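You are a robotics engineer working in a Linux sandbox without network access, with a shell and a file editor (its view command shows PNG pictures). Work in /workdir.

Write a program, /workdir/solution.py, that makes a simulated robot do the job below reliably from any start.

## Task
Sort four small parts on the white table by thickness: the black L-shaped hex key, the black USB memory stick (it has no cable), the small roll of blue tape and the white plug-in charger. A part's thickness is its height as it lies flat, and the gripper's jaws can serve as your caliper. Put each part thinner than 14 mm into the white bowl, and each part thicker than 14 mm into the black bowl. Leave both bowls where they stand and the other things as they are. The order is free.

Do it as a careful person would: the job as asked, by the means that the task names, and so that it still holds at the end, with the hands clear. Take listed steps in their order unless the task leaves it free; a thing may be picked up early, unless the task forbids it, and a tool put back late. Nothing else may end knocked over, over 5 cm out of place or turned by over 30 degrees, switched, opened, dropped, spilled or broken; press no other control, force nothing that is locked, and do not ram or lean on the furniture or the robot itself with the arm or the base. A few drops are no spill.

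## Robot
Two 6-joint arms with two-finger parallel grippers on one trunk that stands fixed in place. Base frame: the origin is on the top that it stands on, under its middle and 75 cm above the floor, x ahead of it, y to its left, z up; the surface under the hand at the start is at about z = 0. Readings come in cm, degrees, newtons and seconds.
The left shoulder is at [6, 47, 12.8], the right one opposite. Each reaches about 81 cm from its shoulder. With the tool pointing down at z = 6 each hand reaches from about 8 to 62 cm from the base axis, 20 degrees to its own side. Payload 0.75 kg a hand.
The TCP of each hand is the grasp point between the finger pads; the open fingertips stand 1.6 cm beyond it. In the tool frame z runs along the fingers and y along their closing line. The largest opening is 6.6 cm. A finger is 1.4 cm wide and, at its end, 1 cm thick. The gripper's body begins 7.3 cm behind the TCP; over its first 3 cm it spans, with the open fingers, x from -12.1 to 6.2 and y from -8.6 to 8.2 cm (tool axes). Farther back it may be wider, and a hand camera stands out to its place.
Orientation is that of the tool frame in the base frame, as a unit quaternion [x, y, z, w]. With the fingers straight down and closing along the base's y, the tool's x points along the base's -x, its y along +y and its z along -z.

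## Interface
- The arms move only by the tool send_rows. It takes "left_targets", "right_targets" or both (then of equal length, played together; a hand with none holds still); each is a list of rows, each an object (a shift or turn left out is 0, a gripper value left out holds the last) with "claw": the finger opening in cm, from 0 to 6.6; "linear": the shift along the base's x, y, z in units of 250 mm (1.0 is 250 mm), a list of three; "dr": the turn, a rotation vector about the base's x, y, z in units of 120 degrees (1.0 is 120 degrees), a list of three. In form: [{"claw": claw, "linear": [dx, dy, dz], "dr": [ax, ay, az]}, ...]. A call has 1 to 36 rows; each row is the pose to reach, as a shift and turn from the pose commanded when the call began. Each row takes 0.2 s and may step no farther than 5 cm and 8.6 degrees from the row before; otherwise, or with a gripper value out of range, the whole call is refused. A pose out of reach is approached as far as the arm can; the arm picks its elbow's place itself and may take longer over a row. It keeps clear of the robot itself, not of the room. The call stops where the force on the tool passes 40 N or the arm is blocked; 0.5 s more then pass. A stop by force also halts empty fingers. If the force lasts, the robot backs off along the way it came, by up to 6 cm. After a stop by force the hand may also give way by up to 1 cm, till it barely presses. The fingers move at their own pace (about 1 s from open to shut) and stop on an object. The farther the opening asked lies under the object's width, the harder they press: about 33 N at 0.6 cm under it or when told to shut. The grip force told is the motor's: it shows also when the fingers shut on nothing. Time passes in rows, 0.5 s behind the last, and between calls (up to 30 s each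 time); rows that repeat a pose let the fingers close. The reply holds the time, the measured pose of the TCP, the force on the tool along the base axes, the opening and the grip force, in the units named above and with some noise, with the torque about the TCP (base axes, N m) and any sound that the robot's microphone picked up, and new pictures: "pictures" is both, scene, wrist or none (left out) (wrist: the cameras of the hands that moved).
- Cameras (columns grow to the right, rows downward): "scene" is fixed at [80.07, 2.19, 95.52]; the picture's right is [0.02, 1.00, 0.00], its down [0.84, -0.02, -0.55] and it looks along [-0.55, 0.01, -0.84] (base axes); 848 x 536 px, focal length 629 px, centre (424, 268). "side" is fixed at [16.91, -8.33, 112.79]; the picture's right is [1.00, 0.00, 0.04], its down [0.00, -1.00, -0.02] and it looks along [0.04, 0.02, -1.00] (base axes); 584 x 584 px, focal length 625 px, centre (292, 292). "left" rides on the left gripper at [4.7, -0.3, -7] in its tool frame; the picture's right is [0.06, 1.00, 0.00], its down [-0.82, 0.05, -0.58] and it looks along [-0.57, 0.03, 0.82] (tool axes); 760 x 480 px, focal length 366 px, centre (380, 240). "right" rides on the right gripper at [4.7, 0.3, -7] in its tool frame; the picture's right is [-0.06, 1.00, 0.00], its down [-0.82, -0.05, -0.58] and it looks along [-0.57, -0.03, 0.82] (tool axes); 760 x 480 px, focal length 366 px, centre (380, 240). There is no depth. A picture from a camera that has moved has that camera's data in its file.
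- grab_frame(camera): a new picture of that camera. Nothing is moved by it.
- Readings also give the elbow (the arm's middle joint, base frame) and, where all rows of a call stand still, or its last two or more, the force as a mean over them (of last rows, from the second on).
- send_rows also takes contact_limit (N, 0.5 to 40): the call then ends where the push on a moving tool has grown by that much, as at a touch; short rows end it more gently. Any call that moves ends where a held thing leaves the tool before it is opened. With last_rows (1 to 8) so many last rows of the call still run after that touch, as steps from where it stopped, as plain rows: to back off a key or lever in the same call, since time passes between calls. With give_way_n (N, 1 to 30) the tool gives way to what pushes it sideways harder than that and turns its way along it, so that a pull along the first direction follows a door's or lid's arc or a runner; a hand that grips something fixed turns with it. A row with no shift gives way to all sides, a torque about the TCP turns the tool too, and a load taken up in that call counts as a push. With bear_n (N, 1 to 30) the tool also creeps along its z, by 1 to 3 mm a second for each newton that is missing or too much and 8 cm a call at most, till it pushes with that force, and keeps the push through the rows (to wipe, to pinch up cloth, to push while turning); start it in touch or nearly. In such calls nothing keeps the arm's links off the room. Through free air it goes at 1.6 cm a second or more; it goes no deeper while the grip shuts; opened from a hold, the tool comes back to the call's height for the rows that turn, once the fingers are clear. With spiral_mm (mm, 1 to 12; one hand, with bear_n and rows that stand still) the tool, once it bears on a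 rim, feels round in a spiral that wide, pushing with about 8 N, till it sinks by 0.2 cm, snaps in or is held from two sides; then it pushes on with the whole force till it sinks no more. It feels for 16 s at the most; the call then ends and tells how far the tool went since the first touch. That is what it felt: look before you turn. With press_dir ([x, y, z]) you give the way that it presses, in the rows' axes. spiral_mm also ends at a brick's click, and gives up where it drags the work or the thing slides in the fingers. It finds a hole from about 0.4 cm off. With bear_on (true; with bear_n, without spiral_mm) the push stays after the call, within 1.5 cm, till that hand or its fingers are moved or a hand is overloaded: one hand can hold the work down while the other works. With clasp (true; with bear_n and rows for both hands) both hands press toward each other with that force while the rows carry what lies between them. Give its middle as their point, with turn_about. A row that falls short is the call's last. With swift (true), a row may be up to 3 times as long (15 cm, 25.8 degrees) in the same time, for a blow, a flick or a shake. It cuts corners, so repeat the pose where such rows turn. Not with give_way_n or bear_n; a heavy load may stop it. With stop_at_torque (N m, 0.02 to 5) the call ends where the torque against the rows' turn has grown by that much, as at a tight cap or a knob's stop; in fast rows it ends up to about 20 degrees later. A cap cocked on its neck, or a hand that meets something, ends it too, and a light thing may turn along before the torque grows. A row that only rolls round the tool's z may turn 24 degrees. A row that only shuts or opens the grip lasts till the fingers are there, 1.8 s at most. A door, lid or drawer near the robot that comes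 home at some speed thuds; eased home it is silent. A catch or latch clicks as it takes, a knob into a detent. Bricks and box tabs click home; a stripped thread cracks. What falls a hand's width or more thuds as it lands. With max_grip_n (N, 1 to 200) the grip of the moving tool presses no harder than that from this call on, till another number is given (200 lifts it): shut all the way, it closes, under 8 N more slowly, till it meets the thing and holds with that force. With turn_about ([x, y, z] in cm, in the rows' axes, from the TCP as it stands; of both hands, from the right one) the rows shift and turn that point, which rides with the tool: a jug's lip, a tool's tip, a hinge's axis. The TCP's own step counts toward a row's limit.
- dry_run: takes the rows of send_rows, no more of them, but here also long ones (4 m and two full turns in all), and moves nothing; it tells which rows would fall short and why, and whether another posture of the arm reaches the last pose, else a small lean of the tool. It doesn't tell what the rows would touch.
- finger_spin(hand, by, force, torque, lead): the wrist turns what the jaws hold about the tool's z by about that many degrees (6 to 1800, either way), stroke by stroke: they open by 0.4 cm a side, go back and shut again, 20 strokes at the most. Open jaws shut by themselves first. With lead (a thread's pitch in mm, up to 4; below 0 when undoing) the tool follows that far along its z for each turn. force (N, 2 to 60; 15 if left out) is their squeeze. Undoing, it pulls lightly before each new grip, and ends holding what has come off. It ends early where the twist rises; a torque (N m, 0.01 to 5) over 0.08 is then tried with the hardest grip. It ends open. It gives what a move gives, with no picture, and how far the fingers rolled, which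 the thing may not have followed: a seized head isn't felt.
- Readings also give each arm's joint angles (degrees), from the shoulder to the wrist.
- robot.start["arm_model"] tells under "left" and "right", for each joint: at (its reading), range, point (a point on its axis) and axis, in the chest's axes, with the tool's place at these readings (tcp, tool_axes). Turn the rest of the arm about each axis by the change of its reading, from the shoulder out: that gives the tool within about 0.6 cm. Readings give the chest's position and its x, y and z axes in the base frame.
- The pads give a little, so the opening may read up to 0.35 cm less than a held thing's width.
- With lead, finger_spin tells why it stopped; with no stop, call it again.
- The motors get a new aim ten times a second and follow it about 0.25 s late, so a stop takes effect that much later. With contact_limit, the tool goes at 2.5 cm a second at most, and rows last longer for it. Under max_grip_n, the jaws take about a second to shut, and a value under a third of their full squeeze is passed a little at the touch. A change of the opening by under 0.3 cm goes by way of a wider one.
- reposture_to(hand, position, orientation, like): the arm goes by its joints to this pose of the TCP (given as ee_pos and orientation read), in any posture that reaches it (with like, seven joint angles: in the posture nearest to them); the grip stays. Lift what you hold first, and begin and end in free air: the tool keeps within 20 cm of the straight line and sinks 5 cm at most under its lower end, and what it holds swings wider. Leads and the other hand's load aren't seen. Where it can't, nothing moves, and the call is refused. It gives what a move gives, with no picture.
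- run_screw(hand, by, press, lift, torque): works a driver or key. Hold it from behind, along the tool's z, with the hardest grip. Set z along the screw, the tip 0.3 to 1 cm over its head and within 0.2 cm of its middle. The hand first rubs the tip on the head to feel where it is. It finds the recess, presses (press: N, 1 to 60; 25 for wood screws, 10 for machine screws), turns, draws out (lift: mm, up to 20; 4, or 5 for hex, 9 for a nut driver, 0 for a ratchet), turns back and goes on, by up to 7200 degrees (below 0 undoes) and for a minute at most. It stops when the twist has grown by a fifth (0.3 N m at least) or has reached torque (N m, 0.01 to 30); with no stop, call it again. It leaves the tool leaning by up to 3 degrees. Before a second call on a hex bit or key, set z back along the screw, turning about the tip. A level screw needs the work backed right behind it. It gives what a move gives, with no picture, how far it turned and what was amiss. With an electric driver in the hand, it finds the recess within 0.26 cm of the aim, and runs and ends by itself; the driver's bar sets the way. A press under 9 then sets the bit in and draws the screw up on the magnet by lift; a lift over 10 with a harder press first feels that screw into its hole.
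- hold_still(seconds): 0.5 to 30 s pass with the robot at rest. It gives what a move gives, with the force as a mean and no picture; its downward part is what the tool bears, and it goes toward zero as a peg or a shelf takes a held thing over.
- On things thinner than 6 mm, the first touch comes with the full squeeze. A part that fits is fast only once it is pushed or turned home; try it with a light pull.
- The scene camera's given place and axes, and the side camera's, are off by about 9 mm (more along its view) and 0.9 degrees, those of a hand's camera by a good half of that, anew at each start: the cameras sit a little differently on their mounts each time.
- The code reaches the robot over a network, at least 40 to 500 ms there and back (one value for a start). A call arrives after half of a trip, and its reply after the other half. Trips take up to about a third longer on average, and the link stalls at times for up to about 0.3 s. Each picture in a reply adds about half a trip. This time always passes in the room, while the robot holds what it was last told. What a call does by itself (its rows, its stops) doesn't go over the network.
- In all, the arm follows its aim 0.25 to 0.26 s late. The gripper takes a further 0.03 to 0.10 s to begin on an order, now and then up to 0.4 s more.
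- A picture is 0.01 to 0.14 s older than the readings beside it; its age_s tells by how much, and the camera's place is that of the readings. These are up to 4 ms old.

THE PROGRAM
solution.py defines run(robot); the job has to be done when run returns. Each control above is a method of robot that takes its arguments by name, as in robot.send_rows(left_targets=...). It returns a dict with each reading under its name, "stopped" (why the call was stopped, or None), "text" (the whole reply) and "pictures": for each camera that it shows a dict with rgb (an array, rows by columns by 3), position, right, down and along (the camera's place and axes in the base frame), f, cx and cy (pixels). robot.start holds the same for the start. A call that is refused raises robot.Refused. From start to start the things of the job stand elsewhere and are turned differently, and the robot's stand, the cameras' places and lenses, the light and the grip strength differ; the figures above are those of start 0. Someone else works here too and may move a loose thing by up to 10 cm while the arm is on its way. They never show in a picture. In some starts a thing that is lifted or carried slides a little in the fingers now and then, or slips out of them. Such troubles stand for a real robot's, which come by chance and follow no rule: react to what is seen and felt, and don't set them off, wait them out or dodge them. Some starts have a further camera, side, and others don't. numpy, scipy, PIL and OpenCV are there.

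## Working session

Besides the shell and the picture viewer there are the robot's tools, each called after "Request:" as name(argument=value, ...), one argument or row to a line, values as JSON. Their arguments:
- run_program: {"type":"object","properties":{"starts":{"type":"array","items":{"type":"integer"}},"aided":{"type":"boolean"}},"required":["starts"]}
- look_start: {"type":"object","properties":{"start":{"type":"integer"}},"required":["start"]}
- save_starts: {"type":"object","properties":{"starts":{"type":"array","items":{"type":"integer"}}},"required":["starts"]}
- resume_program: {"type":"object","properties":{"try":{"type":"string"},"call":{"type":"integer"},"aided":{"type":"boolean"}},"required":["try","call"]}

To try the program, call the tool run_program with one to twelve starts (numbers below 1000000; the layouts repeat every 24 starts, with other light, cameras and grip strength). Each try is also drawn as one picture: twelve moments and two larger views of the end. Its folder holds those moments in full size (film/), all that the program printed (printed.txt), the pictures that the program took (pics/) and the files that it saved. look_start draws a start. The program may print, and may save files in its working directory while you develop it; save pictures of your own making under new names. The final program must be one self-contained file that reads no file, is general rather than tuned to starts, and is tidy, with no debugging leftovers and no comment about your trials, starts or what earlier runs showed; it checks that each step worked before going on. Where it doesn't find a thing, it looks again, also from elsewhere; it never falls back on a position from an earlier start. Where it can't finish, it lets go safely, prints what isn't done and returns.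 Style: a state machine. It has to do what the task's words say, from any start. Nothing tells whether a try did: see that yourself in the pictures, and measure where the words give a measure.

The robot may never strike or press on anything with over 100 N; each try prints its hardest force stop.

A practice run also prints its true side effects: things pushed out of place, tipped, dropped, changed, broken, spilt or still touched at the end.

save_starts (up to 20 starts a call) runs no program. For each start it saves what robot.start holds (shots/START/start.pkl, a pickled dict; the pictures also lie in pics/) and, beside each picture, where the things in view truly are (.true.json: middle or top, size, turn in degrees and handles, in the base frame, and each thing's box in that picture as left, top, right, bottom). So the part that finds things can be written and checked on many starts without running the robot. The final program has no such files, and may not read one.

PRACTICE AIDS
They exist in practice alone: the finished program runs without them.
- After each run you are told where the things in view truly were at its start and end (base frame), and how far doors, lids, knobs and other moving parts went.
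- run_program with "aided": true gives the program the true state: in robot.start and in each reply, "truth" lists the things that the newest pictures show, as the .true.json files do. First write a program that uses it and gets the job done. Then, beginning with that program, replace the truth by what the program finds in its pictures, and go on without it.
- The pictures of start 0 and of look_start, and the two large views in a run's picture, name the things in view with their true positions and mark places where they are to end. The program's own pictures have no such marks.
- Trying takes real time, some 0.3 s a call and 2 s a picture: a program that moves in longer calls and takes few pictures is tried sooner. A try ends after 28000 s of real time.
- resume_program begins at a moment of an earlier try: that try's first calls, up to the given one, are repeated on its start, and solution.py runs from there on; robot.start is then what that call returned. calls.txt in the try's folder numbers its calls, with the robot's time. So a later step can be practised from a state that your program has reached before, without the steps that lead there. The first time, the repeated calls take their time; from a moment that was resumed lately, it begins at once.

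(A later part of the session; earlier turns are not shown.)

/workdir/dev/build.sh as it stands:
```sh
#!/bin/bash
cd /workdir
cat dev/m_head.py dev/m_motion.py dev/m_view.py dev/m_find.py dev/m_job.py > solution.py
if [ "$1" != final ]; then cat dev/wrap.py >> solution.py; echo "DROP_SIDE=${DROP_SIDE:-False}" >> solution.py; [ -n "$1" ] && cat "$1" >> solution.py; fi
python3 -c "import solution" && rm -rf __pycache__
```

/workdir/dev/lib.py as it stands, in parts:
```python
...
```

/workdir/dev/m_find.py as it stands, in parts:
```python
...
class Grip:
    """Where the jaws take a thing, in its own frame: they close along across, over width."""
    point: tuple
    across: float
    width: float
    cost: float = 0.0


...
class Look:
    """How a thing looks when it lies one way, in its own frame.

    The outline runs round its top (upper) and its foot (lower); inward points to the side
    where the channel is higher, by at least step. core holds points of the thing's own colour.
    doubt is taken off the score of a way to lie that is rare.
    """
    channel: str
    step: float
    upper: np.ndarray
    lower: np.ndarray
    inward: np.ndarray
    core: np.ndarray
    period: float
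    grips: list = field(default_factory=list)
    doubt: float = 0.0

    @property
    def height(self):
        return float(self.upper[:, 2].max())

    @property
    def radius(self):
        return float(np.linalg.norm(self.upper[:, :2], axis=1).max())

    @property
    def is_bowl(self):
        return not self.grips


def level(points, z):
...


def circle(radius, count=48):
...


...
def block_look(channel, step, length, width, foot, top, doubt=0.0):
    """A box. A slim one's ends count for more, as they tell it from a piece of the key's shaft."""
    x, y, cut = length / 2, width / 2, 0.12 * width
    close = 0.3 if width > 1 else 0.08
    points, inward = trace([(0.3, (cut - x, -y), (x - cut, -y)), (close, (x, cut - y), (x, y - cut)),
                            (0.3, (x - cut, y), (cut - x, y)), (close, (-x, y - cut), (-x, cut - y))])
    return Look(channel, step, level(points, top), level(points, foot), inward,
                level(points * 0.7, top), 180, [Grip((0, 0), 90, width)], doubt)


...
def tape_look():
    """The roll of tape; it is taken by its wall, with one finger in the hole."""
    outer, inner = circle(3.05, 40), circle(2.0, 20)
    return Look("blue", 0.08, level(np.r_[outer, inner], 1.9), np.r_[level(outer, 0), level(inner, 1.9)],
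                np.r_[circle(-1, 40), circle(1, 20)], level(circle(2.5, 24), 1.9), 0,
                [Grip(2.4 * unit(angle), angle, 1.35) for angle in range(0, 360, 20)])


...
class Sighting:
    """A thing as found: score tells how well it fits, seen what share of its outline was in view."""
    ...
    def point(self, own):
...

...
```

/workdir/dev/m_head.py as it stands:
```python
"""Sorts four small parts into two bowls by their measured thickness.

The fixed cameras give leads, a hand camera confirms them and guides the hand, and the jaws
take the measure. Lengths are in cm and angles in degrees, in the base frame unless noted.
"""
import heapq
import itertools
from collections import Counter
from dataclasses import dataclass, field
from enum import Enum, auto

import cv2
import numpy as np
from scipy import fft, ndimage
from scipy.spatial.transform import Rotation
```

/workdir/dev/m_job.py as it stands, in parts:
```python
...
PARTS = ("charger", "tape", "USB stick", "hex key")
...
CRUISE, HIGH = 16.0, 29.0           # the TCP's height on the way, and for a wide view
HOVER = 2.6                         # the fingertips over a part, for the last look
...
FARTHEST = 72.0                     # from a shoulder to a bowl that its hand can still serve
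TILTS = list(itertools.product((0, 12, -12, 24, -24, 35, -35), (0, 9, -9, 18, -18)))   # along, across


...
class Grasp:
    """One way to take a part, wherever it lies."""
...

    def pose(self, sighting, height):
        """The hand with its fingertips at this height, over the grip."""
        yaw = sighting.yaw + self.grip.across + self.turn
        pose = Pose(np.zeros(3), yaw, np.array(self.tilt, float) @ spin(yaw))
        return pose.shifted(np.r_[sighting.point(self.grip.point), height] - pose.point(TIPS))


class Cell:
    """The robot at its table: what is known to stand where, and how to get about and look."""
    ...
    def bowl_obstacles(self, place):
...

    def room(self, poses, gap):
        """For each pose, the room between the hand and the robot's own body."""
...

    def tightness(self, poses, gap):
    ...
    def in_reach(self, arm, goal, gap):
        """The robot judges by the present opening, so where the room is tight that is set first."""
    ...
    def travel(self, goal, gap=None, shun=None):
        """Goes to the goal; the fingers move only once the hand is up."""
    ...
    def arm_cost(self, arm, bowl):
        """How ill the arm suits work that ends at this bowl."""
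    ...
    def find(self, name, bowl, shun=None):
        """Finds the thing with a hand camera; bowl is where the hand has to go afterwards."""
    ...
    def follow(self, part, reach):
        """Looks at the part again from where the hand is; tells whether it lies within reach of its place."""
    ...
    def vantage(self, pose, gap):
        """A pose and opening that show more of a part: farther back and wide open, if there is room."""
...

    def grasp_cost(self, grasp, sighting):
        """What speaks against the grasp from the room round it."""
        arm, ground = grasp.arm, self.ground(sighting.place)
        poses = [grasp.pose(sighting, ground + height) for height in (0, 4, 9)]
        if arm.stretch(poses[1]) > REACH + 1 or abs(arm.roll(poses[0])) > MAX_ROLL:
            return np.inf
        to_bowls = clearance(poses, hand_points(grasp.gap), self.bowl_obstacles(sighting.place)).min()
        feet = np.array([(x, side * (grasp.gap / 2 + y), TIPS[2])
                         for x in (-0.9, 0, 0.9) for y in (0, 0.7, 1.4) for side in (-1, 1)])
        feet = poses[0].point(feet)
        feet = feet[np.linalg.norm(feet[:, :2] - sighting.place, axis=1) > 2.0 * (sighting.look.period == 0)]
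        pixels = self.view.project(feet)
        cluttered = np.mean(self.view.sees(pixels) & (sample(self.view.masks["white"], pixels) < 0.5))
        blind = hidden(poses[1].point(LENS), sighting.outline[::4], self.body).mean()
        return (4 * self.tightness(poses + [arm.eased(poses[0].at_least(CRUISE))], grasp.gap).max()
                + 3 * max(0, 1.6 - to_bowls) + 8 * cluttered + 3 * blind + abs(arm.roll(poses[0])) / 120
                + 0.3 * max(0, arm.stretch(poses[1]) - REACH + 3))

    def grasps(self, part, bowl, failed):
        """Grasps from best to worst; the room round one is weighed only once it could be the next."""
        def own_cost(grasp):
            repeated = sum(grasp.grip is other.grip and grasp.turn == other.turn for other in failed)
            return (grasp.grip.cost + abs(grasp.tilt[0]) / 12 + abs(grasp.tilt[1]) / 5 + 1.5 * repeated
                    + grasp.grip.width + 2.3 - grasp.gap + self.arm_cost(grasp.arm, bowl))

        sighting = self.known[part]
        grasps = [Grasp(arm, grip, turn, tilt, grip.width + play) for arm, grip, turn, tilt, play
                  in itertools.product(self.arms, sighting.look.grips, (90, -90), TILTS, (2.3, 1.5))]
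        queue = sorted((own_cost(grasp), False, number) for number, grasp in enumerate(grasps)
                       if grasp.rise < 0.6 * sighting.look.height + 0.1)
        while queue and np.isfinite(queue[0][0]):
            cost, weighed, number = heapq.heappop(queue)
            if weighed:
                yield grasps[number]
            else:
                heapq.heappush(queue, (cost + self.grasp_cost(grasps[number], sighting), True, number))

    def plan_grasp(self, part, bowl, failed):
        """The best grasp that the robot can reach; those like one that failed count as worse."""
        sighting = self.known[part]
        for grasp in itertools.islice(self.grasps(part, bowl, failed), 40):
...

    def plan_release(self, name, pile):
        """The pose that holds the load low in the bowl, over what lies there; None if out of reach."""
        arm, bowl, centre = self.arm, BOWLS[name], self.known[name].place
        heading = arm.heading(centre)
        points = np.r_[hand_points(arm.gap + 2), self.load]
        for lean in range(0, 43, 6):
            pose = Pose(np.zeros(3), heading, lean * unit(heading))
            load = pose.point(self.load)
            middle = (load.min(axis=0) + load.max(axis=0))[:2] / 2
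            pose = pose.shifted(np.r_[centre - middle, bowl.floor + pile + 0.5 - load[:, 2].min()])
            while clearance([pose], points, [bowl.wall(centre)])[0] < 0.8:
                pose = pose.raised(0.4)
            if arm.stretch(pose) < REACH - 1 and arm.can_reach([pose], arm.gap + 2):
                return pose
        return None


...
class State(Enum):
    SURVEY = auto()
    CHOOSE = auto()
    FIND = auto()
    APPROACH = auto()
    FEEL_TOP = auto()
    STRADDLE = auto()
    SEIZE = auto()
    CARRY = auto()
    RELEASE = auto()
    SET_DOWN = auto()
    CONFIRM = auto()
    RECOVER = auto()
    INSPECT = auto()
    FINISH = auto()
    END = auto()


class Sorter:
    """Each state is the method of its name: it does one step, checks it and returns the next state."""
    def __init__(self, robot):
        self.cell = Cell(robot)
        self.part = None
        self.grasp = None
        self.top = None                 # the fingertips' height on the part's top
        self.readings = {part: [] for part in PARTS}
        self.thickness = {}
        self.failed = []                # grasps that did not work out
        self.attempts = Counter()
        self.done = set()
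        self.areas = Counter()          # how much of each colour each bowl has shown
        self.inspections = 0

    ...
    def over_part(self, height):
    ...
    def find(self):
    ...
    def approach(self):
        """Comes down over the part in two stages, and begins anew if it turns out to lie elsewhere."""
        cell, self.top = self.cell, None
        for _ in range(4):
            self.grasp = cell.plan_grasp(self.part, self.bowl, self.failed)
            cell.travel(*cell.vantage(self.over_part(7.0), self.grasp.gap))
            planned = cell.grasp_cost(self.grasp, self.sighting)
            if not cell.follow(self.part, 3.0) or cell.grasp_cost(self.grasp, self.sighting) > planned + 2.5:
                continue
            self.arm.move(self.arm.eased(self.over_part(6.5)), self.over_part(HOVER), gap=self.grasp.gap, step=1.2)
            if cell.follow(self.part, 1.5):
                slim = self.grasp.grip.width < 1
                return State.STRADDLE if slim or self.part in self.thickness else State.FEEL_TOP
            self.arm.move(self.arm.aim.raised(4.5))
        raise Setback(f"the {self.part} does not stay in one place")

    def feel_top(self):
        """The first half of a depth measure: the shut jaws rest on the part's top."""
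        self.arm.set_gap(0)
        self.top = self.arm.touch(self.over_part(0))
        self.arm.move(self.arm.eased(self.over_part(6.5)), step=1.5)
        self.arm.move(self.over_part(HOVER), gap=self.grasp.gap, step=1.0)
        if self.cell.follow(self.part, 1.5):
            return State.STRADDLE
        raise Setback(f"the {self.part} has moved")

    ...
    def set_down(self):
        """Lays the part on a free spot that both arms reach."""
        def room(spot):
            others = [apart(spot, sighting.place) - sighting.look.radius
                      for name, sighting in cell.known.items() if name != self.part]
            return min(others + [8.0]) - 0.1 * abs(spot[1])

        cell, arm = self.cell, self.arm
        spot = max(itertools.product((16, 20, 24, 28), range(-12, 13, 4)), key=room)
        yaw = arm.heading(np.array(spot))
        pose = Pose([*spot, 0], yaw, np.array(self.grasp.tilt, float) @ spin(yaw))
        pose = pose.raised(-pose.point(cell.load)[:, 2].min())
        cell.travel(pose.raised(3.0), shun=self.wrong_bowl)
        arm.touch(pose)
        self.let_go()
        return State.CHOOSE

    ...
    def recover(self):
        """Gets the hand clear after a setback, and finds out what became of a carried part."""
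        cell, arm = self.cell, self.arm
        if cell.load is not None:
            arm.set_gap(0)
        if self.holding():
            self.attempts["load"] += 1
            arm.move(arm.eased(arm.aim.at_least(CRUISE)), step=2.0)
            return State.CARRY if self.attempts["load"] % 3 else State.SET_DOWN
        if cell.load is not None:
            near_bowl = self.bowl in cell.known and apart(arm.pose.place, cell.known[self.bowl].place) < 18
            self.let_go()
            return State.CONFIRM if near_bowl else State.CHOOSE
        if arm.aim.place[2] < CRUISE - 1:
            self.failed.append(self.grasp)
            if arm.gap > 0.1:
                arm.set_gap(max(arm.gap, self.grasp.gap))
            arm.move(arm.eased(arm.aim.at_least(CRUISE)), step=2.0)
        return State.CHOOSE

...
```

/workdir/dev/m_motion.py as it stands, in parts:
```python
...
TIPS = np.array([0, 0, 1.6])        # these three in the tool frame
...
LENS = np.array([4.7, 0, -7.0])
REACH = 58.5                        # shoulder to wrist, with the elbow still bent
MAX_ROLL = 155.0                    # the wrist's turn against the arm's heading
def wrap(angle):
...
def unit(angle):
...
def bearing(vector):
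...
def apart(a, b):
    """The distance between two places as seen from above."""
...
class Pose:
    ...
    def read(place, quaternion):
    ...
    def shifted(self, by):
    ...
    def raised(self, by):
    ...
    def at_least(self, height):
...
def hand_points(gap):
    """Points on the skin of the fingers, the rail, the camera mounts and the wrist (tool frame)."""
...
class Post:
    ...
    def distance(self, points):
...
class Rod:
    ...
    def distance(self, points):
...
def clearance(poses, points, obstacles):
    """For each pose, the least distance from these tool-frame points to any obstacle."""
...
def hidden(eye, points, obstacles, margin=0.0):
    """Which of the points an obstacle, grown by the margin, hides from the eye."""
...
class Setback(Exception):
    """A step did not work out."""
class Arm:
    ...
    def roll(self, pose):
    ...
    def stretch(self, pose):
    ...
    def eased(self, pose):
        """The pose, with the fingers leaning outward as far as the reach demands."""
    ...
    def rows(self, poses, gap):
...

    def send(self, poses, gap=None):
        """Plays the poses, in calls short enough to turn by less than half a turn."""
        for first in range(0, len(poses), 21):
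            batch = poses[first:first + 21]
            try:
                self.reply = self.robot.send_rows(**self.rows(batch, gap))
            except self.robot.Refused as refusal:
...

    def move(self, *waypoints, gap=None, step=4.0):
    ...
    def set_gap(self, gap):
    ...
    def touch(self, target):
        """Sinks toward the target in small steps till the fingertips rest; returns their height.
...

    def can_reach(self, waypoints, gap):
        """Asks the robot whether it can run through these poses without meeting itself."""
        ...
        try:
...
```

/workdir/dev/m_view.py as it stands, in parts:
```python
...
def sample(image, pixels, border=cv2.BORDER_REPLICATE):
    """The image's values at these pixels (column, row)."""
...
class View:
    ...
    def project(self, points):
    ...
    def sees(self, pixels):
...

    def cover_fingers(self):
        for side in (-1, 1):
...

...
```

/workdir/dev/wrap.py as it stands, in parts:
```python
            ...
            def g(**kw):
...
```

```bash
cd /workdir && cp dev/m_job.py dev/old_job1.py && python3 - <<'E'
p='dev/m_find.py'; s=open(p).read()
s=s.replace('''    """Where the jaws take a thing, in its own frame: they close along across, over width."""''','''    """Where the jaws take a thing, in its own frame: they close along across, over width.

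    With no width, the shut jaws only press on its top there.
    """''')
s=s.replace('''    return Look(channel, step, level(points, top), level(points, foot), inward,
                level(points * 0.7, top), 180, [Grip((0, 0), 90, width)], doubt)
''','''    grips = [Grip((off * (x - 1), 0), 90, width, 3 * abs(off)) for off in (0, -1, 1)]
    return Look(channel, step, level(points, top), level(points, foot), inward,
                level(points * 0.7, top), 180, grips, doubt)
''')
open(p,'w').write(s)

p='dev/m_job.py'; s=open(p).read()
s=s.replace('''    @property
    def rise(self):''','''    @property
    def drags(self):
        return self.grip.width == 0

    @property
    def rise(self):''')
s=s.replace('''    def pose(self, sighting, height):
        """The hand with its fingertips at this height, over the grip."""''','''    def depth(self, sighting):
        """How high above the part's foot the fingertips work."""
        return sighting.look.height if self.drags else 0.0

    def pose(self, sighting, height):
        """The hand with its fingertips at this height, over the grip."""''')
a=s.index('    def grasp_cost(self'); b=s.index('    def plan_release(self')
s=s[:a]+'''    def grasp_cost(self, grasp, sighting):
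        """What speaks against the grasp from the room round it."""
        arm, ground = grasp.arm, self.ground(sighting.place)
        poses = [grasp.pose(sighting, ground + height) for height in (grasp.depth(sighting), 4, 9)]
        if arm.stretch(poses[1]) > REACH + 1 or abs(arm.roll(poses[0])) > MAX_ROLL:
            return np.inf
        to_bowls = clearance(poses, hand_points(grasp.gap), self.bowl_obstacles(sighting.place)).min()
        feet = np.array([(x, side * (grasp.gap / 2 + y), TIPS[2])
                         for x in (-0.9, 0, 0.9) for y in (0, 0.7, 1.4) for side in (-1, 1)])
        feet = poses[0].point(feet)
        feet = feet[np.linalg.norm(feet[:, :2] - sighting.place, axis=1) > 2.0 * (sighting.look.period == 0)]
        cluttered = 0 if grasp.drags else self.view.clutter(feet)
        blind = hidden(poses[1].point(LENS), sighting.outline[::4], self.body).mean()
        return (4 * self.tightness(poses + [arm.eased(poses[0].at_least(CRUISE))], grasp.gap).max()
                + 3 * max(0, 1.6 - to_bowls) + 8 * cluttered + 3 * blind + abs(arm.roll(poses[0])) / 120
                + 0.3 * max(0, arm.stretch(poses[1]) - REACH + 3))

    def ranked(self, grasps, sighting, bowl, failed):
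        """Costs and grasps from best to worst; the room round one is weighed only once it could be the next."""
        def own_cost(grasp):
            repeated = sum(grasp.grip == other.grip and grasp.turn == other.turn for other in failed)
            return (grasp.grip.cost + abs(grasp.tilt[0]) / 12 + abs(grasp.tilt[1]) / 5 + 1.5 * repeated
                    + grasp.grip.width + PLAY - grasp.gap + self.arm_cost(grasp.arm, bowl)
                    + grasp.drags * (DRAG_COST - 2 * len(failed)))

        queue = sorted((own_cost(grasp), False, number) for number, grasp in enumerate(grasps))
        while queue and np.isfinite(queue[0][0]):
            cost, weighed, number = heapq.heappop(queue)
            if weighed:
                yield cost, grasps[number]
            else:
                heapq.heappush(queue, (cost + self.grasp_cost(grasps[number], sighting), True, number))

    def plan_grasp(self, part, bowl, failed):
        """The best grasp that the robot can reach or, where all are poor, a way to drag the part."""
        sighting = self.known[part]
        look, ground = sighting.look, self.ground(sighting.place)
        holds = [Grasp(arm, grip, turn, tilt, grip.width + play) for arm, grip, turn, tilt, play
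                 in itertools.product(self.arms, look.grips, (90, -90), TILTS, (PLAY, 1.5))]
        holds = [grasp for grasp in holds if grasp.rise < 0.6 * look.height + 0.1]
        presses = [Grip(grip.point, 0, 0, grip.cost / 2) for grip in look.grips[::len(look.grips) // 7 + 1]]
        drags = [Grasp(arm, grip, turn, (lean, 0), PLAY) for arm, grip, turn, lean
                 in itertools.product(self.arms, presses, range(0, 360, 30), LEANS) if ground == 0]
        for _, grasp in heapq.merge(*(itertools.islice(self.ranked(grasps, sighting, bowl, failed), 25)
                                      for grasps in (holds, drags)), key=lambda option: option[0]):
            lowest = grasp.pose(sighting, ground + grasp.depth(sighting) - 0.6)
            if self.in_reach(grasp.arm, lowest, grasp.gap):
                return grasp
        raise Setback(f"no grasp of the {part} is in reach")

    def space(self, part, spot):
        """How well the spot suits the part: clear of all else, and where both arms reach it."""
        others = [apart(spot, sighting.place) - sighting.look.radius
                  for name, sighting in self.known.items() if name != part]
        to_body = distance(np.r_[spot, 1.0], self.body)
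        return min(others + [to_body - 2, 8.0]) - 0.1 * apart(spot, MIDDLE)

    def plan_drag(self, part):
        """The shift that draws the part into the open, with the hand clear of the bowls on its way."""
        def merit(shift):
            poses = [self.arm.pose.shifted([*share * shift, 0]) for share in (0.3, 0.6, 1)]
            to_bowls = clearance(poses, hand_points(0), self.bowl_obstacles(place)).min()
            swept = level(np.concatenate([outline + share * shift for share in (0.6, 1)]), 0)
            return (self.space(part, place + shift) - 3 * max(0, 1.6 - to_bowls)
                    - 2 * self.tightness(poses, 0).max() - 4 * self.view.clutter(swept))

        place, outline = self.known[part].place, self.known[part].outline[:, :2]
        return max(circle(6.5, 18), key=merit)

'''+s[b:]
s=s.replace('''TILTS = list(itertools.product((0, 12, -12, 24, -24, 35, -35), (0, 9, -9, 18, -18)))   # along, across
''','''MIDDLE = (22, 0)                    # where both arms work with ease
PLAY = 2.3                          # how much wider than a part the jaws open
LEANS = (0, 12, -12, 24, -24, 35, -35)
TILTS = list(itertools.product(LEANS, (0, 9, -9, 18, -18)))     # along and across the jaws
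DRAG_COST = 7.0                     # a grasp has to be this poor before dragging is the better choice
''')
s=s.replace('''    APPROACH = auto()
''','''    APPROACH = auto()
    DRAG = auto()
''')
s=s.replace('''        self.failed = []                # grasps that did not work out''','''        self.failed = {part: [] for part in PARTS}      # grasps that did not work out where it lies''')
s=s.replace("cell.plan_grasp(self.part, self.bowl, self.failed)","cell.plan_grasp(self.part, self.bowl, self.failed[self.part])")
s=s.replace('''                slim = self.grasp.grip.width < 1
                return''','''                if self.grasp.drags:
                    return State.DRAG
                slim = self.grasp.grip.width < 1
                return''')
s=s.replace('''    def feel_top(self):''','''    def drag(self):
        """Draws a part that the open jaws cannot get at into the open, under the shut fingertips."""
        arm = self.arm
        shift = self.cell.plan_drag(self.part)
        arm.set_gap(0)
        arm.touch(self.over_part(0))
        arm.wipe(shift)
        arm.move(arm.eased(arm.aim.at_least(CRUISE)), step=1.5)
        self.cell.known[self.part] = Sighting(self.sighting.look, self.sighting.place + shift, 0)
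        self.failed[self.part].clear()
        return State.CHOOSE

    def feel_top(self):''')
s=s.replace('''        def room(spot):
            others = [apart(spot, sighting.place) - sighting.look.radius
                      for name, sighting in cell.known.items() if name != self.part]
            return min(others + [8.0]) - 0.1 * abs(spot[1])

        cell, arm = self.cell, self.arm
        spot = max(itertools.product((16, 20, 24, 28), range(-12, 13, 4)), key=room)''','''        cell, arm = self.cell, self.arm
        spots = itertools.product((16, 20, 24, 28), range(-12, 13, 4))
        spot = max(spots, key=lambda spot: cell.space(self.part, spot))''')
s=s.replace("            self.failed.append(self.grasp)\n","            self.failed[self.part].append(self.grasp)\n")
open(p,'w').write(s)

p='dev/m_find.py'; s=open(p).read()
s=s.replace("[Grip(2.4 * unit(angle), angle, 1.35)","[Grip(tuple(2.4 * unit(angle)), angle, 1.35)")
open(p,'w').write(s)

p='dev/m_view.py'; s=open(p).read()
s=s.replace('''    def cover_fingers(self):''','''    def clutter(self, points):
        """The share of these points that show something other than the white table."""
        pixels = self.project(points)
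        return float(np.mean(self.sees(pixels) & (sample(self.masks["white"], pixels) < 0.5)))

    def cover_fingers(self):''')
open(p,'w').write(s)

p='dev/m_motion.py'; s=open(p).read()
s=s.replace('''    def send(self, poses, gap=None):''','''    def send(self, poses, gap=None, **options):''')
s=s.replace("self.robot.send_rows(**self.rows(batch, gap))","self.robot.send_rows(**self.rows(batch, gap), **options)")
s=s.replace('''    def can_reach(self''','''    def wipe(self, shift):
        """Moves level by the shift, bearing down lightly on what the fingertips rest on."""
        shares = np.r_[0, 0, 0, np.linspace(0, 1, 14), 1]
        self.send([self.aim.shifted([*share * shift, 0]) for share in shares], bear_n=5, press_dir=[0, 0, -1])

    def can_reach(self''')
open(p,'w').write(s)
E
cat > dev/x_drag.py <<'E'

# drag harness: every part is first dragged, with a chosen lean, to see whether dragging works
_plan=Cell.plan_grasp
def _plan2(self,part,bowl,failed):
    global DRAG_COST, LEANS
    n=self.__dict__.setdefault('drags',Counter())
    DRAG_COST=-20 if n[part]<len(XL) else 7
    LEANS=XL[min(n[part],len(XL)-1)]
    return _plan(self,part,bowl,failed)
Cell.plan_grasp=_plan2
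_wipe=Arm.wipe
def _wipe2(self,shift):
    a,p=self.aim.place.copy(),self.pose.place.copy(); _wipe(self,shift)
    print('wipe',np.round(shift,1),'moved',np.round(self.pose.place-p,2),'aim-pose',np.round(a-p,2),np.round(self.aim.place-self.pose.place,2),'F',self.force, self.reply['text'].split('\n')[0][:200])
Arm.wipe=_wipe2
_drag=Sorter.drag
def _drag2(self):
    self.cell.drags[self.part]+=1; self.before=self.sighting.place.copy(); print(self.part,self.grasp.tilt,self.grasp.grip)
    r=_drag(self); print('   after lift aim-pose',np.round(self.arm.aim.place-self.arm.pose.place,2))
    self.cell.find(self.part,self.bowl); print('   part moved',np.round(self.sighting.place-self.before,1),'height',self.sighting.look.height)
    if self.cell.drags[self.part]>=len(XL): self.attempts[self.part]=99
    return r
Sorter.drag=_drag2
XL=[(0,),(24,-24),(35,-35)]
E
dev/build.sh dev/x_drag.py
```

```text
(no output)
```

Request:
run_program(
  starts=[19],
  aided=true,
)

```text
start 19: the program ran to its end; ended at 494 s after 375 calls; force stops 0; side effects: none; picture: runs/017_start19/film.png
truly, at the start (base frame, cm): usb stick middle [9.5, -11.1, 0.5], turned -9.0 degrees; cereal bowl middle [17.7, -22.2, 3.4], turned -94.0 degrees; usb charger middle [23.9, 18.4, 1.2], turned 163.0 degrees; takeout bowl middle [39.2, 10.0, 3.5], turned 83.0 degrees; insulating tape middle [10.6, 6.6, 1.0], turned -133.0 degrees; hex key middle [1.2, -16.9, 0.3], turned 163.0 degrees; banana middle [39.5, 24.2, 1.6]; onion middle [42.0, -20.0, 3.9], turned 10.0 degrees; chilli middle [35.9, 32.8, 0.9], turned 0.0 degrees; marker pen middle [21.0, -38.0, 0.9], turned 0.0 degrees; paper cup middle [56.0, -18.0, 5.6], turned 0.0 degrees; raisin bagel middle [36.0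, 44.3, 1.9]; dinner plate middle [49.0, -40.0, 1.3], turned 0.0 degrees
truly, at the end (base frame, cm): usb stick middle [25.2, -2.2, 0.5], turned -9.0 degrees; cereal bowl middle [17.7, -22.2, 3.4], turned -94.0 degrees; usb charger middle [38.3, 10.8, 1.6], turned 135.0 degrees; takeout bowl middle [39.2, 10.0, 3.5], turned 83.0 degrees; insulating tape middle [10.1, 14.9, 1.0], turned -133.0 degrees; hex key middle [-3.0, -18.1, 0.3], turned 162.0 degrees; raisin bagel middle [36.0, 44.3, 1.9]; potato middle [24.9, 55.9, 2.6], turned 70.0 degrees; chilli middle [35.9, 32.8, 0.9], turned 0.0 degrees; marker pen middle [21.0, -38.0, 0.9], turned 0.0 degrees; dinner plate middle [49.0, -40.0, 1.3], turned 0.0 degrees; banana middle [39.5, 24.2, 1.6]; onion middle [42.0, -20.0, 3.9], turned 10.0 degrees; long usb cable middle [48.8, 77.0, 0.2]
g: a move ended early: out of reach
tape (0, 0) Grip(point=(np.float64(-1.1999999999999995), np.float64(2.078460969082653)), across=0, width=0, cost=0.0)
wipe [1.1 6.4] moved [ 1.04  5.88 -0.05] aim-pose [0.15 0.08 0.68] [0.24 0.6  0.73] F 9.8 time_s: 138.7
   after lift aim-pose [0.12 0.19 1.94]
   part moved [1.2 6.5] height 1.9
tape (-24, 0) Grip(point=(np.float64(-2.4), np.float64(2.9391523179536476e-16)), across=0, width=0, cost=0.0)
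wipe [5.  4.2] moved [ 4.57  3.89 -0.04] aim-pose [0.25 0.19 1.2 ] [0.66 0.48 1.24] F 11.1 time_s: 168.1
   after lift aim-pose [0.31 0.18 2.52]
   part moved [4.7 4.4] height 1.9
tape (35, 0) Grip(point=(np.float64(2.4), np.float64(0.0)), across=0, width=0, cost=0.0)
wipe [-6.1 -2.2] moved [-5.94 -1.78  0.12] aim-pose [-0.07  0.88  0.36] [-0.23  0.43  0.24] F 8.5 time_s: 201.2
   after lift aim-pose [0.18 0.24 2.06]
   part moved [-5.9 -1.9] height 1.9
USB stick (0, 0) Grip(point=(0.0, 0), across=0, width=0, cost=0.0)
wipe [5.  4.2] moved [4.47 3.98 0.  ] aim-pose [ 0.17 -0.01 -0.47] [ 0.68  0.18 -0.47] F 8.4 time_s: 241.4
   after lift aim-pose [0.3  0.23 1.87]
   part moved [4.5 3.7] height 0.7
USB stick (-24, 0) Grip(point=(0.0, 0), across=0, width=0, cost=0.0)
wipe [5.  4.2] moved [ 4.41  4.37 -0.01] aim-pose [0.26 0.39 0.33] [0.82 0.2  0.34] F 9.0 time_s: 271.9
   after lift aim-pose [0.3  0.1  3.12]
   part moved [4.3 4.1] height 0.7
USB stick (35, 0) Grip(point=(0.0, 0), across=0, width=0, cost=0.0)
wipe [6.5 0. ] moved [6.29 0.28 0.01] aim-pose [0.57 0.26 1.3 ] [ 0.78 -0.02  1.29] F 8.6 time_s: 301.7
   after lift aim-pose [0. 0. 0.]
   part moved [ 6.6 -0.4] height 0.7
hex key (0, 0) Grip(point=(1, 0), across=0, width=0, cost=0.0)
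wipe [-1.1 -6.4] moved [-1.05 -5.71 -0.04] aim-pose [-0.26 -0.2  -2.12] [-0.34 -0.89 -2.08] F 9.9 time_s: 342.6
   after lift aim-pose [-0.24 -0.15 -0.82]
   part moved [-1.  -6.6] height 0.25
hex key (-24, 0) Grip(point=(1, 0), across=0, width=0, cost=0.0)
wipe [-6.5  0. ] moved [-5.96 -0.01 -0.04] aim-pose [-0.21 -0.06 -1.58] [-0.75 -0.05 -1.54] F 9.3 time_s: 378.8
   after lift aim-pose [-0.34 -0.14 -0.05]
   part moved [-6.  -0.5] height 0.25
hex key (-35, 0) Grip(point=(1, 0), across=0, width=0, cost=0.0)
wipe [3.3 5.6] moved [ 2.97  5.34 -0.04] aim-pose [-0.33 -0.03 -1.12] [-0.05  0.26 -1.08] F 8.5 time_s: 412.6
   after lift aim-pose [-0.18 -0.08  0.62]
   part moved [2.4 5. ] height 0.25
charger: 24 mm thick, for the black bowl
not done: tape, USB stick, hex key
cpu 52 pics 61
```

```bash
cd /workdir && head -12 runs/017_start19/printed.txt | cut -c1-220; grep -n -B12 -A3 "SETBACK" runs/017_start19/trace.txt | cut -c1-150 | head -50
```

```text
charger (0, 0) Grip(point=(0.0, 0), across=0, width=0, cost=0.0)
wipe [-3.3 -5.6] moved [-2.98 -5.44  0.01] aim-pose [ 0.09 -0.24 -0.54] [-0.18 -0.43 -0.55] F 10.3 time_s: 52.1
   after lift aim-pose [ 0.2  -0.39  1.34]
   part moved [-3.1 -5.2] height 2.2
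charger (-24, 0) Grip(point=(0.0, 0), across=0, width=0, cost=0.0)
wipe [-1.1 -6.4] moved [-0.69 -6.   -0.02] aim-pose [ 0.24 -0.16  0.3 ] [-0.2  -0.56  0.32] F 9.1 time_s: 82.5
   after lift aim-pose [ 0.18 -0.33  2.94]
   part moved [-0.8 -5.6] height 2.2
charger (-35, 0) Grip(point=(0.0, 0), across=0, width=0, cost=0.0)
drag: a move ended early: out of reach
tape (0, 0) Grip(point=(np.float64(-1.1999999999999995), np.float64(2.078460969082653)), across=0, width=0, cost=0.0)
wipe [1.1 6.4] moved [ 1.04  5.88 -0.05] aim-pose [0.15 0.08 0.68] [0.24 0.6  0.73] F 9.8 time_s: 138.7
98-      #73 t98 l [21.04, 6.66, 5.09] g0.00 F[2.0, -4.0, 4.0] 
99-      #74 t99 l [21.03, 6.56, 4.34] g0.00 F[-5.0, 17.0, 3.0] 
100-      #75 t100 l [21.11, 6.25, 4.28] g0.00 F[-5.0, 20.0, 4.0] 
101-      #76 t101 l [21.1, 6.24, 4.27] g0.00 F[-4.0, 16.0, 8.0] 
102-      #77 t102 l [21.09, 6.22, 4.26] g0.00 F[-2.0, 12.0, 12.0] 
103-      #78 t103 l [21.09, 6.18, 4.24] g0.00 F[2.0, -4.0, 20.0] 
104-      #79 t104 l [21.08, 6.17, 4.24] g0.00 F[3.0, -6.0, 17.0] 
105-      #80 t106 l [21.08, 6.15, 4.25] g0.00 F[-4.0, 14.0, 12.0] 
106-      #81 t107 l [21.08, 6.14, 4.25] g0.00 F[-1.0, 4.0, 11.0] 
107-      #82 t108 l [21.08, 6.13, 4.26] g0.00 F[-0.0, 7.0, 9.0] 
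108-      #83 t109 l [21.08, 6.13, 4.27] g0.00 F[-3.0, 12.0, 6.0] 
109-      #84 t112 l [21.94, 1.09, 4.3] g0.00 F[-5.0, 18.0, 10.0] 
110:  SETBACK a move ended early: out of reach
111-RECOVER charger #84 t112
112-      #85 t114 l [21.88, 0.98, 13.18] g0.00 F[9.0, -26.0, 4.0] 
113-CHOOSE charger #85 t114
```

```bash
cd /workdir && python3 - <<'E'
p='dev/m_motion.py'; s=open(p).read()
s=s.replace('''        self.send([self.aim.shifted([*share * shift, 0]) for share in shares], bear_n=5, press_dir=[0, 0, -1])
''','''        self.send([self.aim.shifted([*share * shift, 0]) for share in shares], bear_n=5, press_dir=[0, 0, -1])
        self.aim = self.pose.raised(-1.5)       # bearing down has sunk the command by about this much
''')
open(p,'w').write(s)
p='dev/m_job.py'; s=open(p).read()
s=s.replace('''        """How well the spot suits the part: clear of all else, and where both arms reach it."""''','''        """How well the spot suits the part: clear of all else and of the table's back edge, and easy to reach."""''')
s=s.replace("return min(others + [to_body - 2, 8.0])","return min(others + [to_body - 2, spot[0], 8.0])")
open(p,'w').write(s)
E
cat > dev/x_tight.py <<'E'

# tight harness: each part is first dragged up to the mast or an arm's base, then sorted as usual
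import random as _rd
_find=Sorter.find
def _find2(self):
    global DRAG_COST
    n=self.__dict__.setdefault('placed',set()); cell=self.cell
    if self.part not in n:
        n.add(self.part)
        cell.find(self.part,self.bowl); real=self.sighting
        rnd=_rd.Random(int(1000*real.place[0]))
        posts=[(np.zeros(2),4.9)]+[(a.shoulder[:2],10.0) for a in cell.arms]
        c,r=min(posts,key=lambda p:apart(p[0],real.place)-p[1])
        for d in np.arange(rnd.uniform(0.5,2.0),6,0.7):
            target=c+(r+d)*unit(bearing(real.place-c))
            cell.known[self.part]=Sighting(real.look,target,real.yaw); DRAG_COST=-30
            try: g=cell.plan_grasp(self.part,self.bowl,[])
            except Setback: g=None
            cell.known[self.part]=real; DRAG_COST=7
            if g and g.drags: break
        try:
            self.grasp=g
            cell.travel(*cell.vantage(self.over_part(7.0),g.gap)); cell.follow(self.part,3.0)
            self.arm.move(self.arm.eased(self.over_part(6.5)),self.over_part(HOVER),gap=g.gap,step=1.2); cell.follow(self.part,1.5)
            self.arm.set_gap(0); self.arm.touch(self.over_part(0))
            self.arm.wipe(target-self.sighting.place)
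        except Setback as e: print('harness',str(e)[:60])
        back=3*unit(bearing(target-c))
        try: self.arm.move(self.arm.aim.raised(3),self.arm.eased(self.arm.aim.shifted([*back,0]).at_least(CRUISE)),step=1.5)
        except Setback as e: print('harness',str(e)[:60])
        cell.known[self.part]=Sighting(real.look,target,real.yaw)
        print('harness put',self.part,'at',np.round(target,1),'d %.1f'%d,'angle %.0f'%wrap(real.yaw-bearing(target-c)))
    return _find(self)
Sorter.find=_find2
E
dev/build.sh dev/x_tight.py
```

```text
(no output)
```

Request:
run_program(
  starts=[19,20,23],
  aided=true,
)

```text
start 19: the program ran to its end; ended at 1581 s after 1146 calls; force stops 0; side effects: white bowl was pushed out of place; picture: runs/018_start19/film.png
truly, at the start (base frame, cm): usb stick middle [9.5, -11.1, 0.5], turned -9.0 degrees; cereal bowl middle [17.7, -22.2, 3.4], turned -94.0 degrees; usb charger middle [23.9, 18.4, 1.2], turned 163.0 degrees; takeout bowl middle [39.2, 10.0, 3.5], turned 83.0 degrees; insulating tape middle [10.6, 6.6, 1.0], turned -133.0 degrees; hex key middle [1.2, -16.9, 0.3], turned 163.0 degrees; banana middle [39.5, 24.2, 1.6]; onion middle [42.0, -20.0, 3.9], turned 10.0 degrees; chilli middle [35.9, 32.8, 0.9], turned 0.0 degrees; marker pen middle [21.0, -38.0, 0.9], turned 0.0 degrees; paper cup middle [56.0, -18.0, 5.6], turned 0.0 degrees; raisin bagel middle [36.0, 44.3, 1.9]; dinner plate middle [49.0, -40.0, 1.3], turned 0.0 degrees
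truly, at the end (base frame, cm): usb stick middle [5.0, -4.6, 0.5], turned -11.0 degrees; cereal bowl middle [14.2, -18.2, 3.4], turned -149.0 degrees; usb charger middle [11.7, 36.5, 1.2], turned 163.0 degrees; takeout bowl middle [39.2, 10.0, 3.5], turned 83.0 degrees; insulating tape middle [38.8, 10.3, 1.4], turned -55.0 degrees; hex key middle [15.6, -19.1, 3.2], turned 84.0 degrees; raisin bagel middle [36.0, 44.3, 1.9]; potato middle [24.9, 55.9, 2.6], turned 70.0 degrees; marker pen middle [21.0, -38.0, 0.9], turned 0.0 degrees; chilli middle [35.9, 32.8, 0.9], turned 0.0 degrees; dinner plate middle [49.0, -40.0, 1.3], turned 0.0 degrees; banana middle [39.5, 24.2, 1.6]; onion middle [42.0, -20.0, 3.9], turned 10.0 degrees; long usb cable middle [48.8, 77.0, 0.2]
truly, parts that move: clamp release lever turns from 0 (shut) to 20 (open) degrees: -0 at the start, -0 to -0 on the way, -0 at the end
harness put charger at [12.6 37.1] d 1.9 angle -144
find: the charger was not found
find: the charger was not found
find: the charger was not found
harness put tape at [5.  3.2] d 1.1 angle -33
tape: 18 mm thick, for the black bowl
carry: a move ended early: stopped in row 5 (left hand): the held thing left the tool; the commanded pose is now the measured one
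harness put USB stick at [ 3.7 -4.9] d 1.2 angle -137
find: the USB stick was not found
find: the USB stick was not found
find: the USB stick was not found
harness put hex key at [ 0.8 -5.5] d 0.7 angle -117
hex key: 5 mm thick, for the white bowl
find: the charger was not found
find: the charger was not found
find: the charger was not found
find: the USB stick was not found
find: the USB stick was not found
find: the USB stick was not found
find: the charger was not found
find: the USB stick was not found
not done: charger, USB stick
cpu 338 pics 315

start 20: the program ran to its end; ended at 1228 s after 831 calls; force stops 1, the hardest at 40 N; side effects: none; picture: runs/018_start20/film.png
truly, at the start (base frame, cm): usb stick middle [11.7, -0.8, 0.5], turned 112.0 degrees; cereal bowl middle [31.7, -14.0, 3.4], turned 0.0 degrees; usb charger middle [12.3, 21.8, 1.2], turned -9.0 degrees; takeout bowl middle [42.7, 6.5, 3.5], turned -62.0 degrees; insulating tape middle [19.6, 4.1, 1.0], turned -136.0 degrees; hex key middle [5.8, -20.6, 0.3], turned 130.0 degrees; onion middle [46.7, -20.0, 3.9], turned 10.0 degrees; banana middle [44.5, 24.2, 1.6]; chilli middle [40.9, 32.8, 0.9], turned 0.0 degrees; paper cup middle [60.7, -18.0, 5.6], turned 0.0 degrees; marker pen middle [25.7, -38.0, 0.9], turned 0.0 degrees; raisin bagel middle [41.0, 44.3, 1.9]; dinner plate middle [53.7, -40.0, 1.3], turned 0.0 degrees
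truly, at the end (base frame, cm): usb stick middle [31.7, -14.0, 1.3], turned -135.0 degrees; cereal bowl middle [31.7, -14.0, 3.4], turned 0.0 degrees; usb charger middle [9.2, 34.9, 1.2], turned -9.0 degrees; takeout bowl middle [42.7, 6.5, 3.5], turned -62.0 degrees; insulating tape middle [41.9, 7.7, 1.4], turned -86.0 degrees; hex key middle [30.9, -13.2, 3.0], turned 59.0 degrees; potato middle [29.9, 55.9, 2.6], turned 70.0 degrees; raisin bagel middle [41.0, 44.3, 1.9]; marker pen middle [25.7, -38.0, 0.9], turned 0.0 degrees; chilli middle [40.9, 32.8, 0.9], turned 0.0 degrees; wide usb plug middle [24.6, 68.8, 0.3], turned -140.0 degrees; dinner plate middle [53.7, -40.0, 1.3], turned 0.0 degrees; banana middle [44.5, 24.2, 1.6]; onion middle [46.7, -20.0, 3.9], turned 10.0 degrees
harness put charger at [ 8.6 35.7] d 1.6 angle -113
find: the charger was not found
find: the charger was not found
find: the charger was not found
harness put tape at [6.4 1.5] d 1.7 angle -13
tape: 18 mm thick, for the black bowl
carry: a move ended early: stopped in row 4 (left hand): the force on the tool passed its limit at 40 N (the readings are from after the stop); the commanded pose is now the measured one
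harness put USB stick at [ 5.1 -2.3] d 0.6 angle -168
USB stick: 8 mm thick, for the white bowl
harness put hex key at [  6.3 -35.7] d 1.3 angle 40
approach: a move ended early: out of reach
approach: a move ended early: stopped in row 14 (right hand): the arm was blocked (arm near the robot's body); the commanded pose is now the measured one
find: the charger was not found
find: the charger was not found
find: the charger was not found
hex key: 5 mm thick, for the white bowl
find: the charger was not found
not done: charger
cpu 239 pics 198

start 23: the program ran to its end; ended at 624 s after 376 calls; force stops 0; side effects: none; picture: runs/018_start23/film.png
truly, at the start (base frame, cm): usb stick middle [13.7, -13.7, 0.5], turned 139.0 degrees; cereal bowl middle [33.2, -24.9, 3.4], turned 7.0 degrees; usb charger middle [11.1, 1.0, 1.2], turned -154.0 degrees; takeout bowl middle [46.8, 2.7, 3.5], turned -171.0 degrees; insulating tape middle [24.1, -5.3, 1.0], turned 119.0 degrees; hex key middle [18.6, -31.9, 0.3], turned 122.0 degrees; raisin bagel middle [41.0, 44.3, 1.9]; marker pen middle [32.0, -41.0, 0.9], turned 0.0 degrees; potato middle [29.9, 55.9, 2.6], turned 70.0 degrees; chilli middle [40.9, 32.8, 0.9], turned 0.0 degrees; onion middle [53.0, -23.0, 3.9], turned 10.0 degrees; banana middle [44.5, 24.2, 1.6]; dinner plate middle [60.0, -43.0, 1.3], turned 0.0 degrees; paper cup middle [67.0, -21.0, 5.6], turned 0.0 degrees; long usb cable middle [53.8, 77.0, 0.2]
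truly, at the end (base frame, cm): usb stick middle [33.7, -25.3, 1.3], turned -145.0 degrees; cereal bowl middle [33.6, -24.9, 3.4], turned 6.0 degrees; usb charger middle [45.5, 3.8, 1.6], turned -47.0 degrees; takeout bowl middle [46.6, 3.0, 3.5], turned -172.0 degrees; insulating tape middle [48.6, 3.7, 2.8], turned 103.0 degrees; hex key middle [32.8, -24.2, 2.7], turned 40.0 degrees; potato middle [29.9, 55.9, 2.6], turned 70.0 degrees; marker pen middle [32.0, -41.0, 0.9], turned 0.0 degrees; raisin bagel middle [41.0, 44.3, 1.9]; chilli middle [40.9, 32.8, 0.9], turned 0.0 degrees; banana middle [44.5, 24.2, 1.6]; dinner plate middle [60.0, -43.0, 1.3], turned 0.0 degrees; onion middle [53.0, -23.0, 3.9], turned 10.0 degrees
harness put charger at [5.7 0.4] d 0.8 angle 23
charger: 24 mm thick, for the black bowl
harness a move ended early: out of reach
harness a move ended early: out of reach
harness put tape at [ 6.6 -1.6] d 1.9 angle 14
tape: 19 mm thick, for the black bowl
harness put USB stick at [ 4.4 -4.4] d 1.3 angle -175
USB stick: 9 mm thick, for the white bowl
harness put hex key at [ 13.7 -38.6] d 1.4 angle 76
hex key: 5 mm thick, for the white bowl
all four parts are sorted
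cpu 74 pics 47
```

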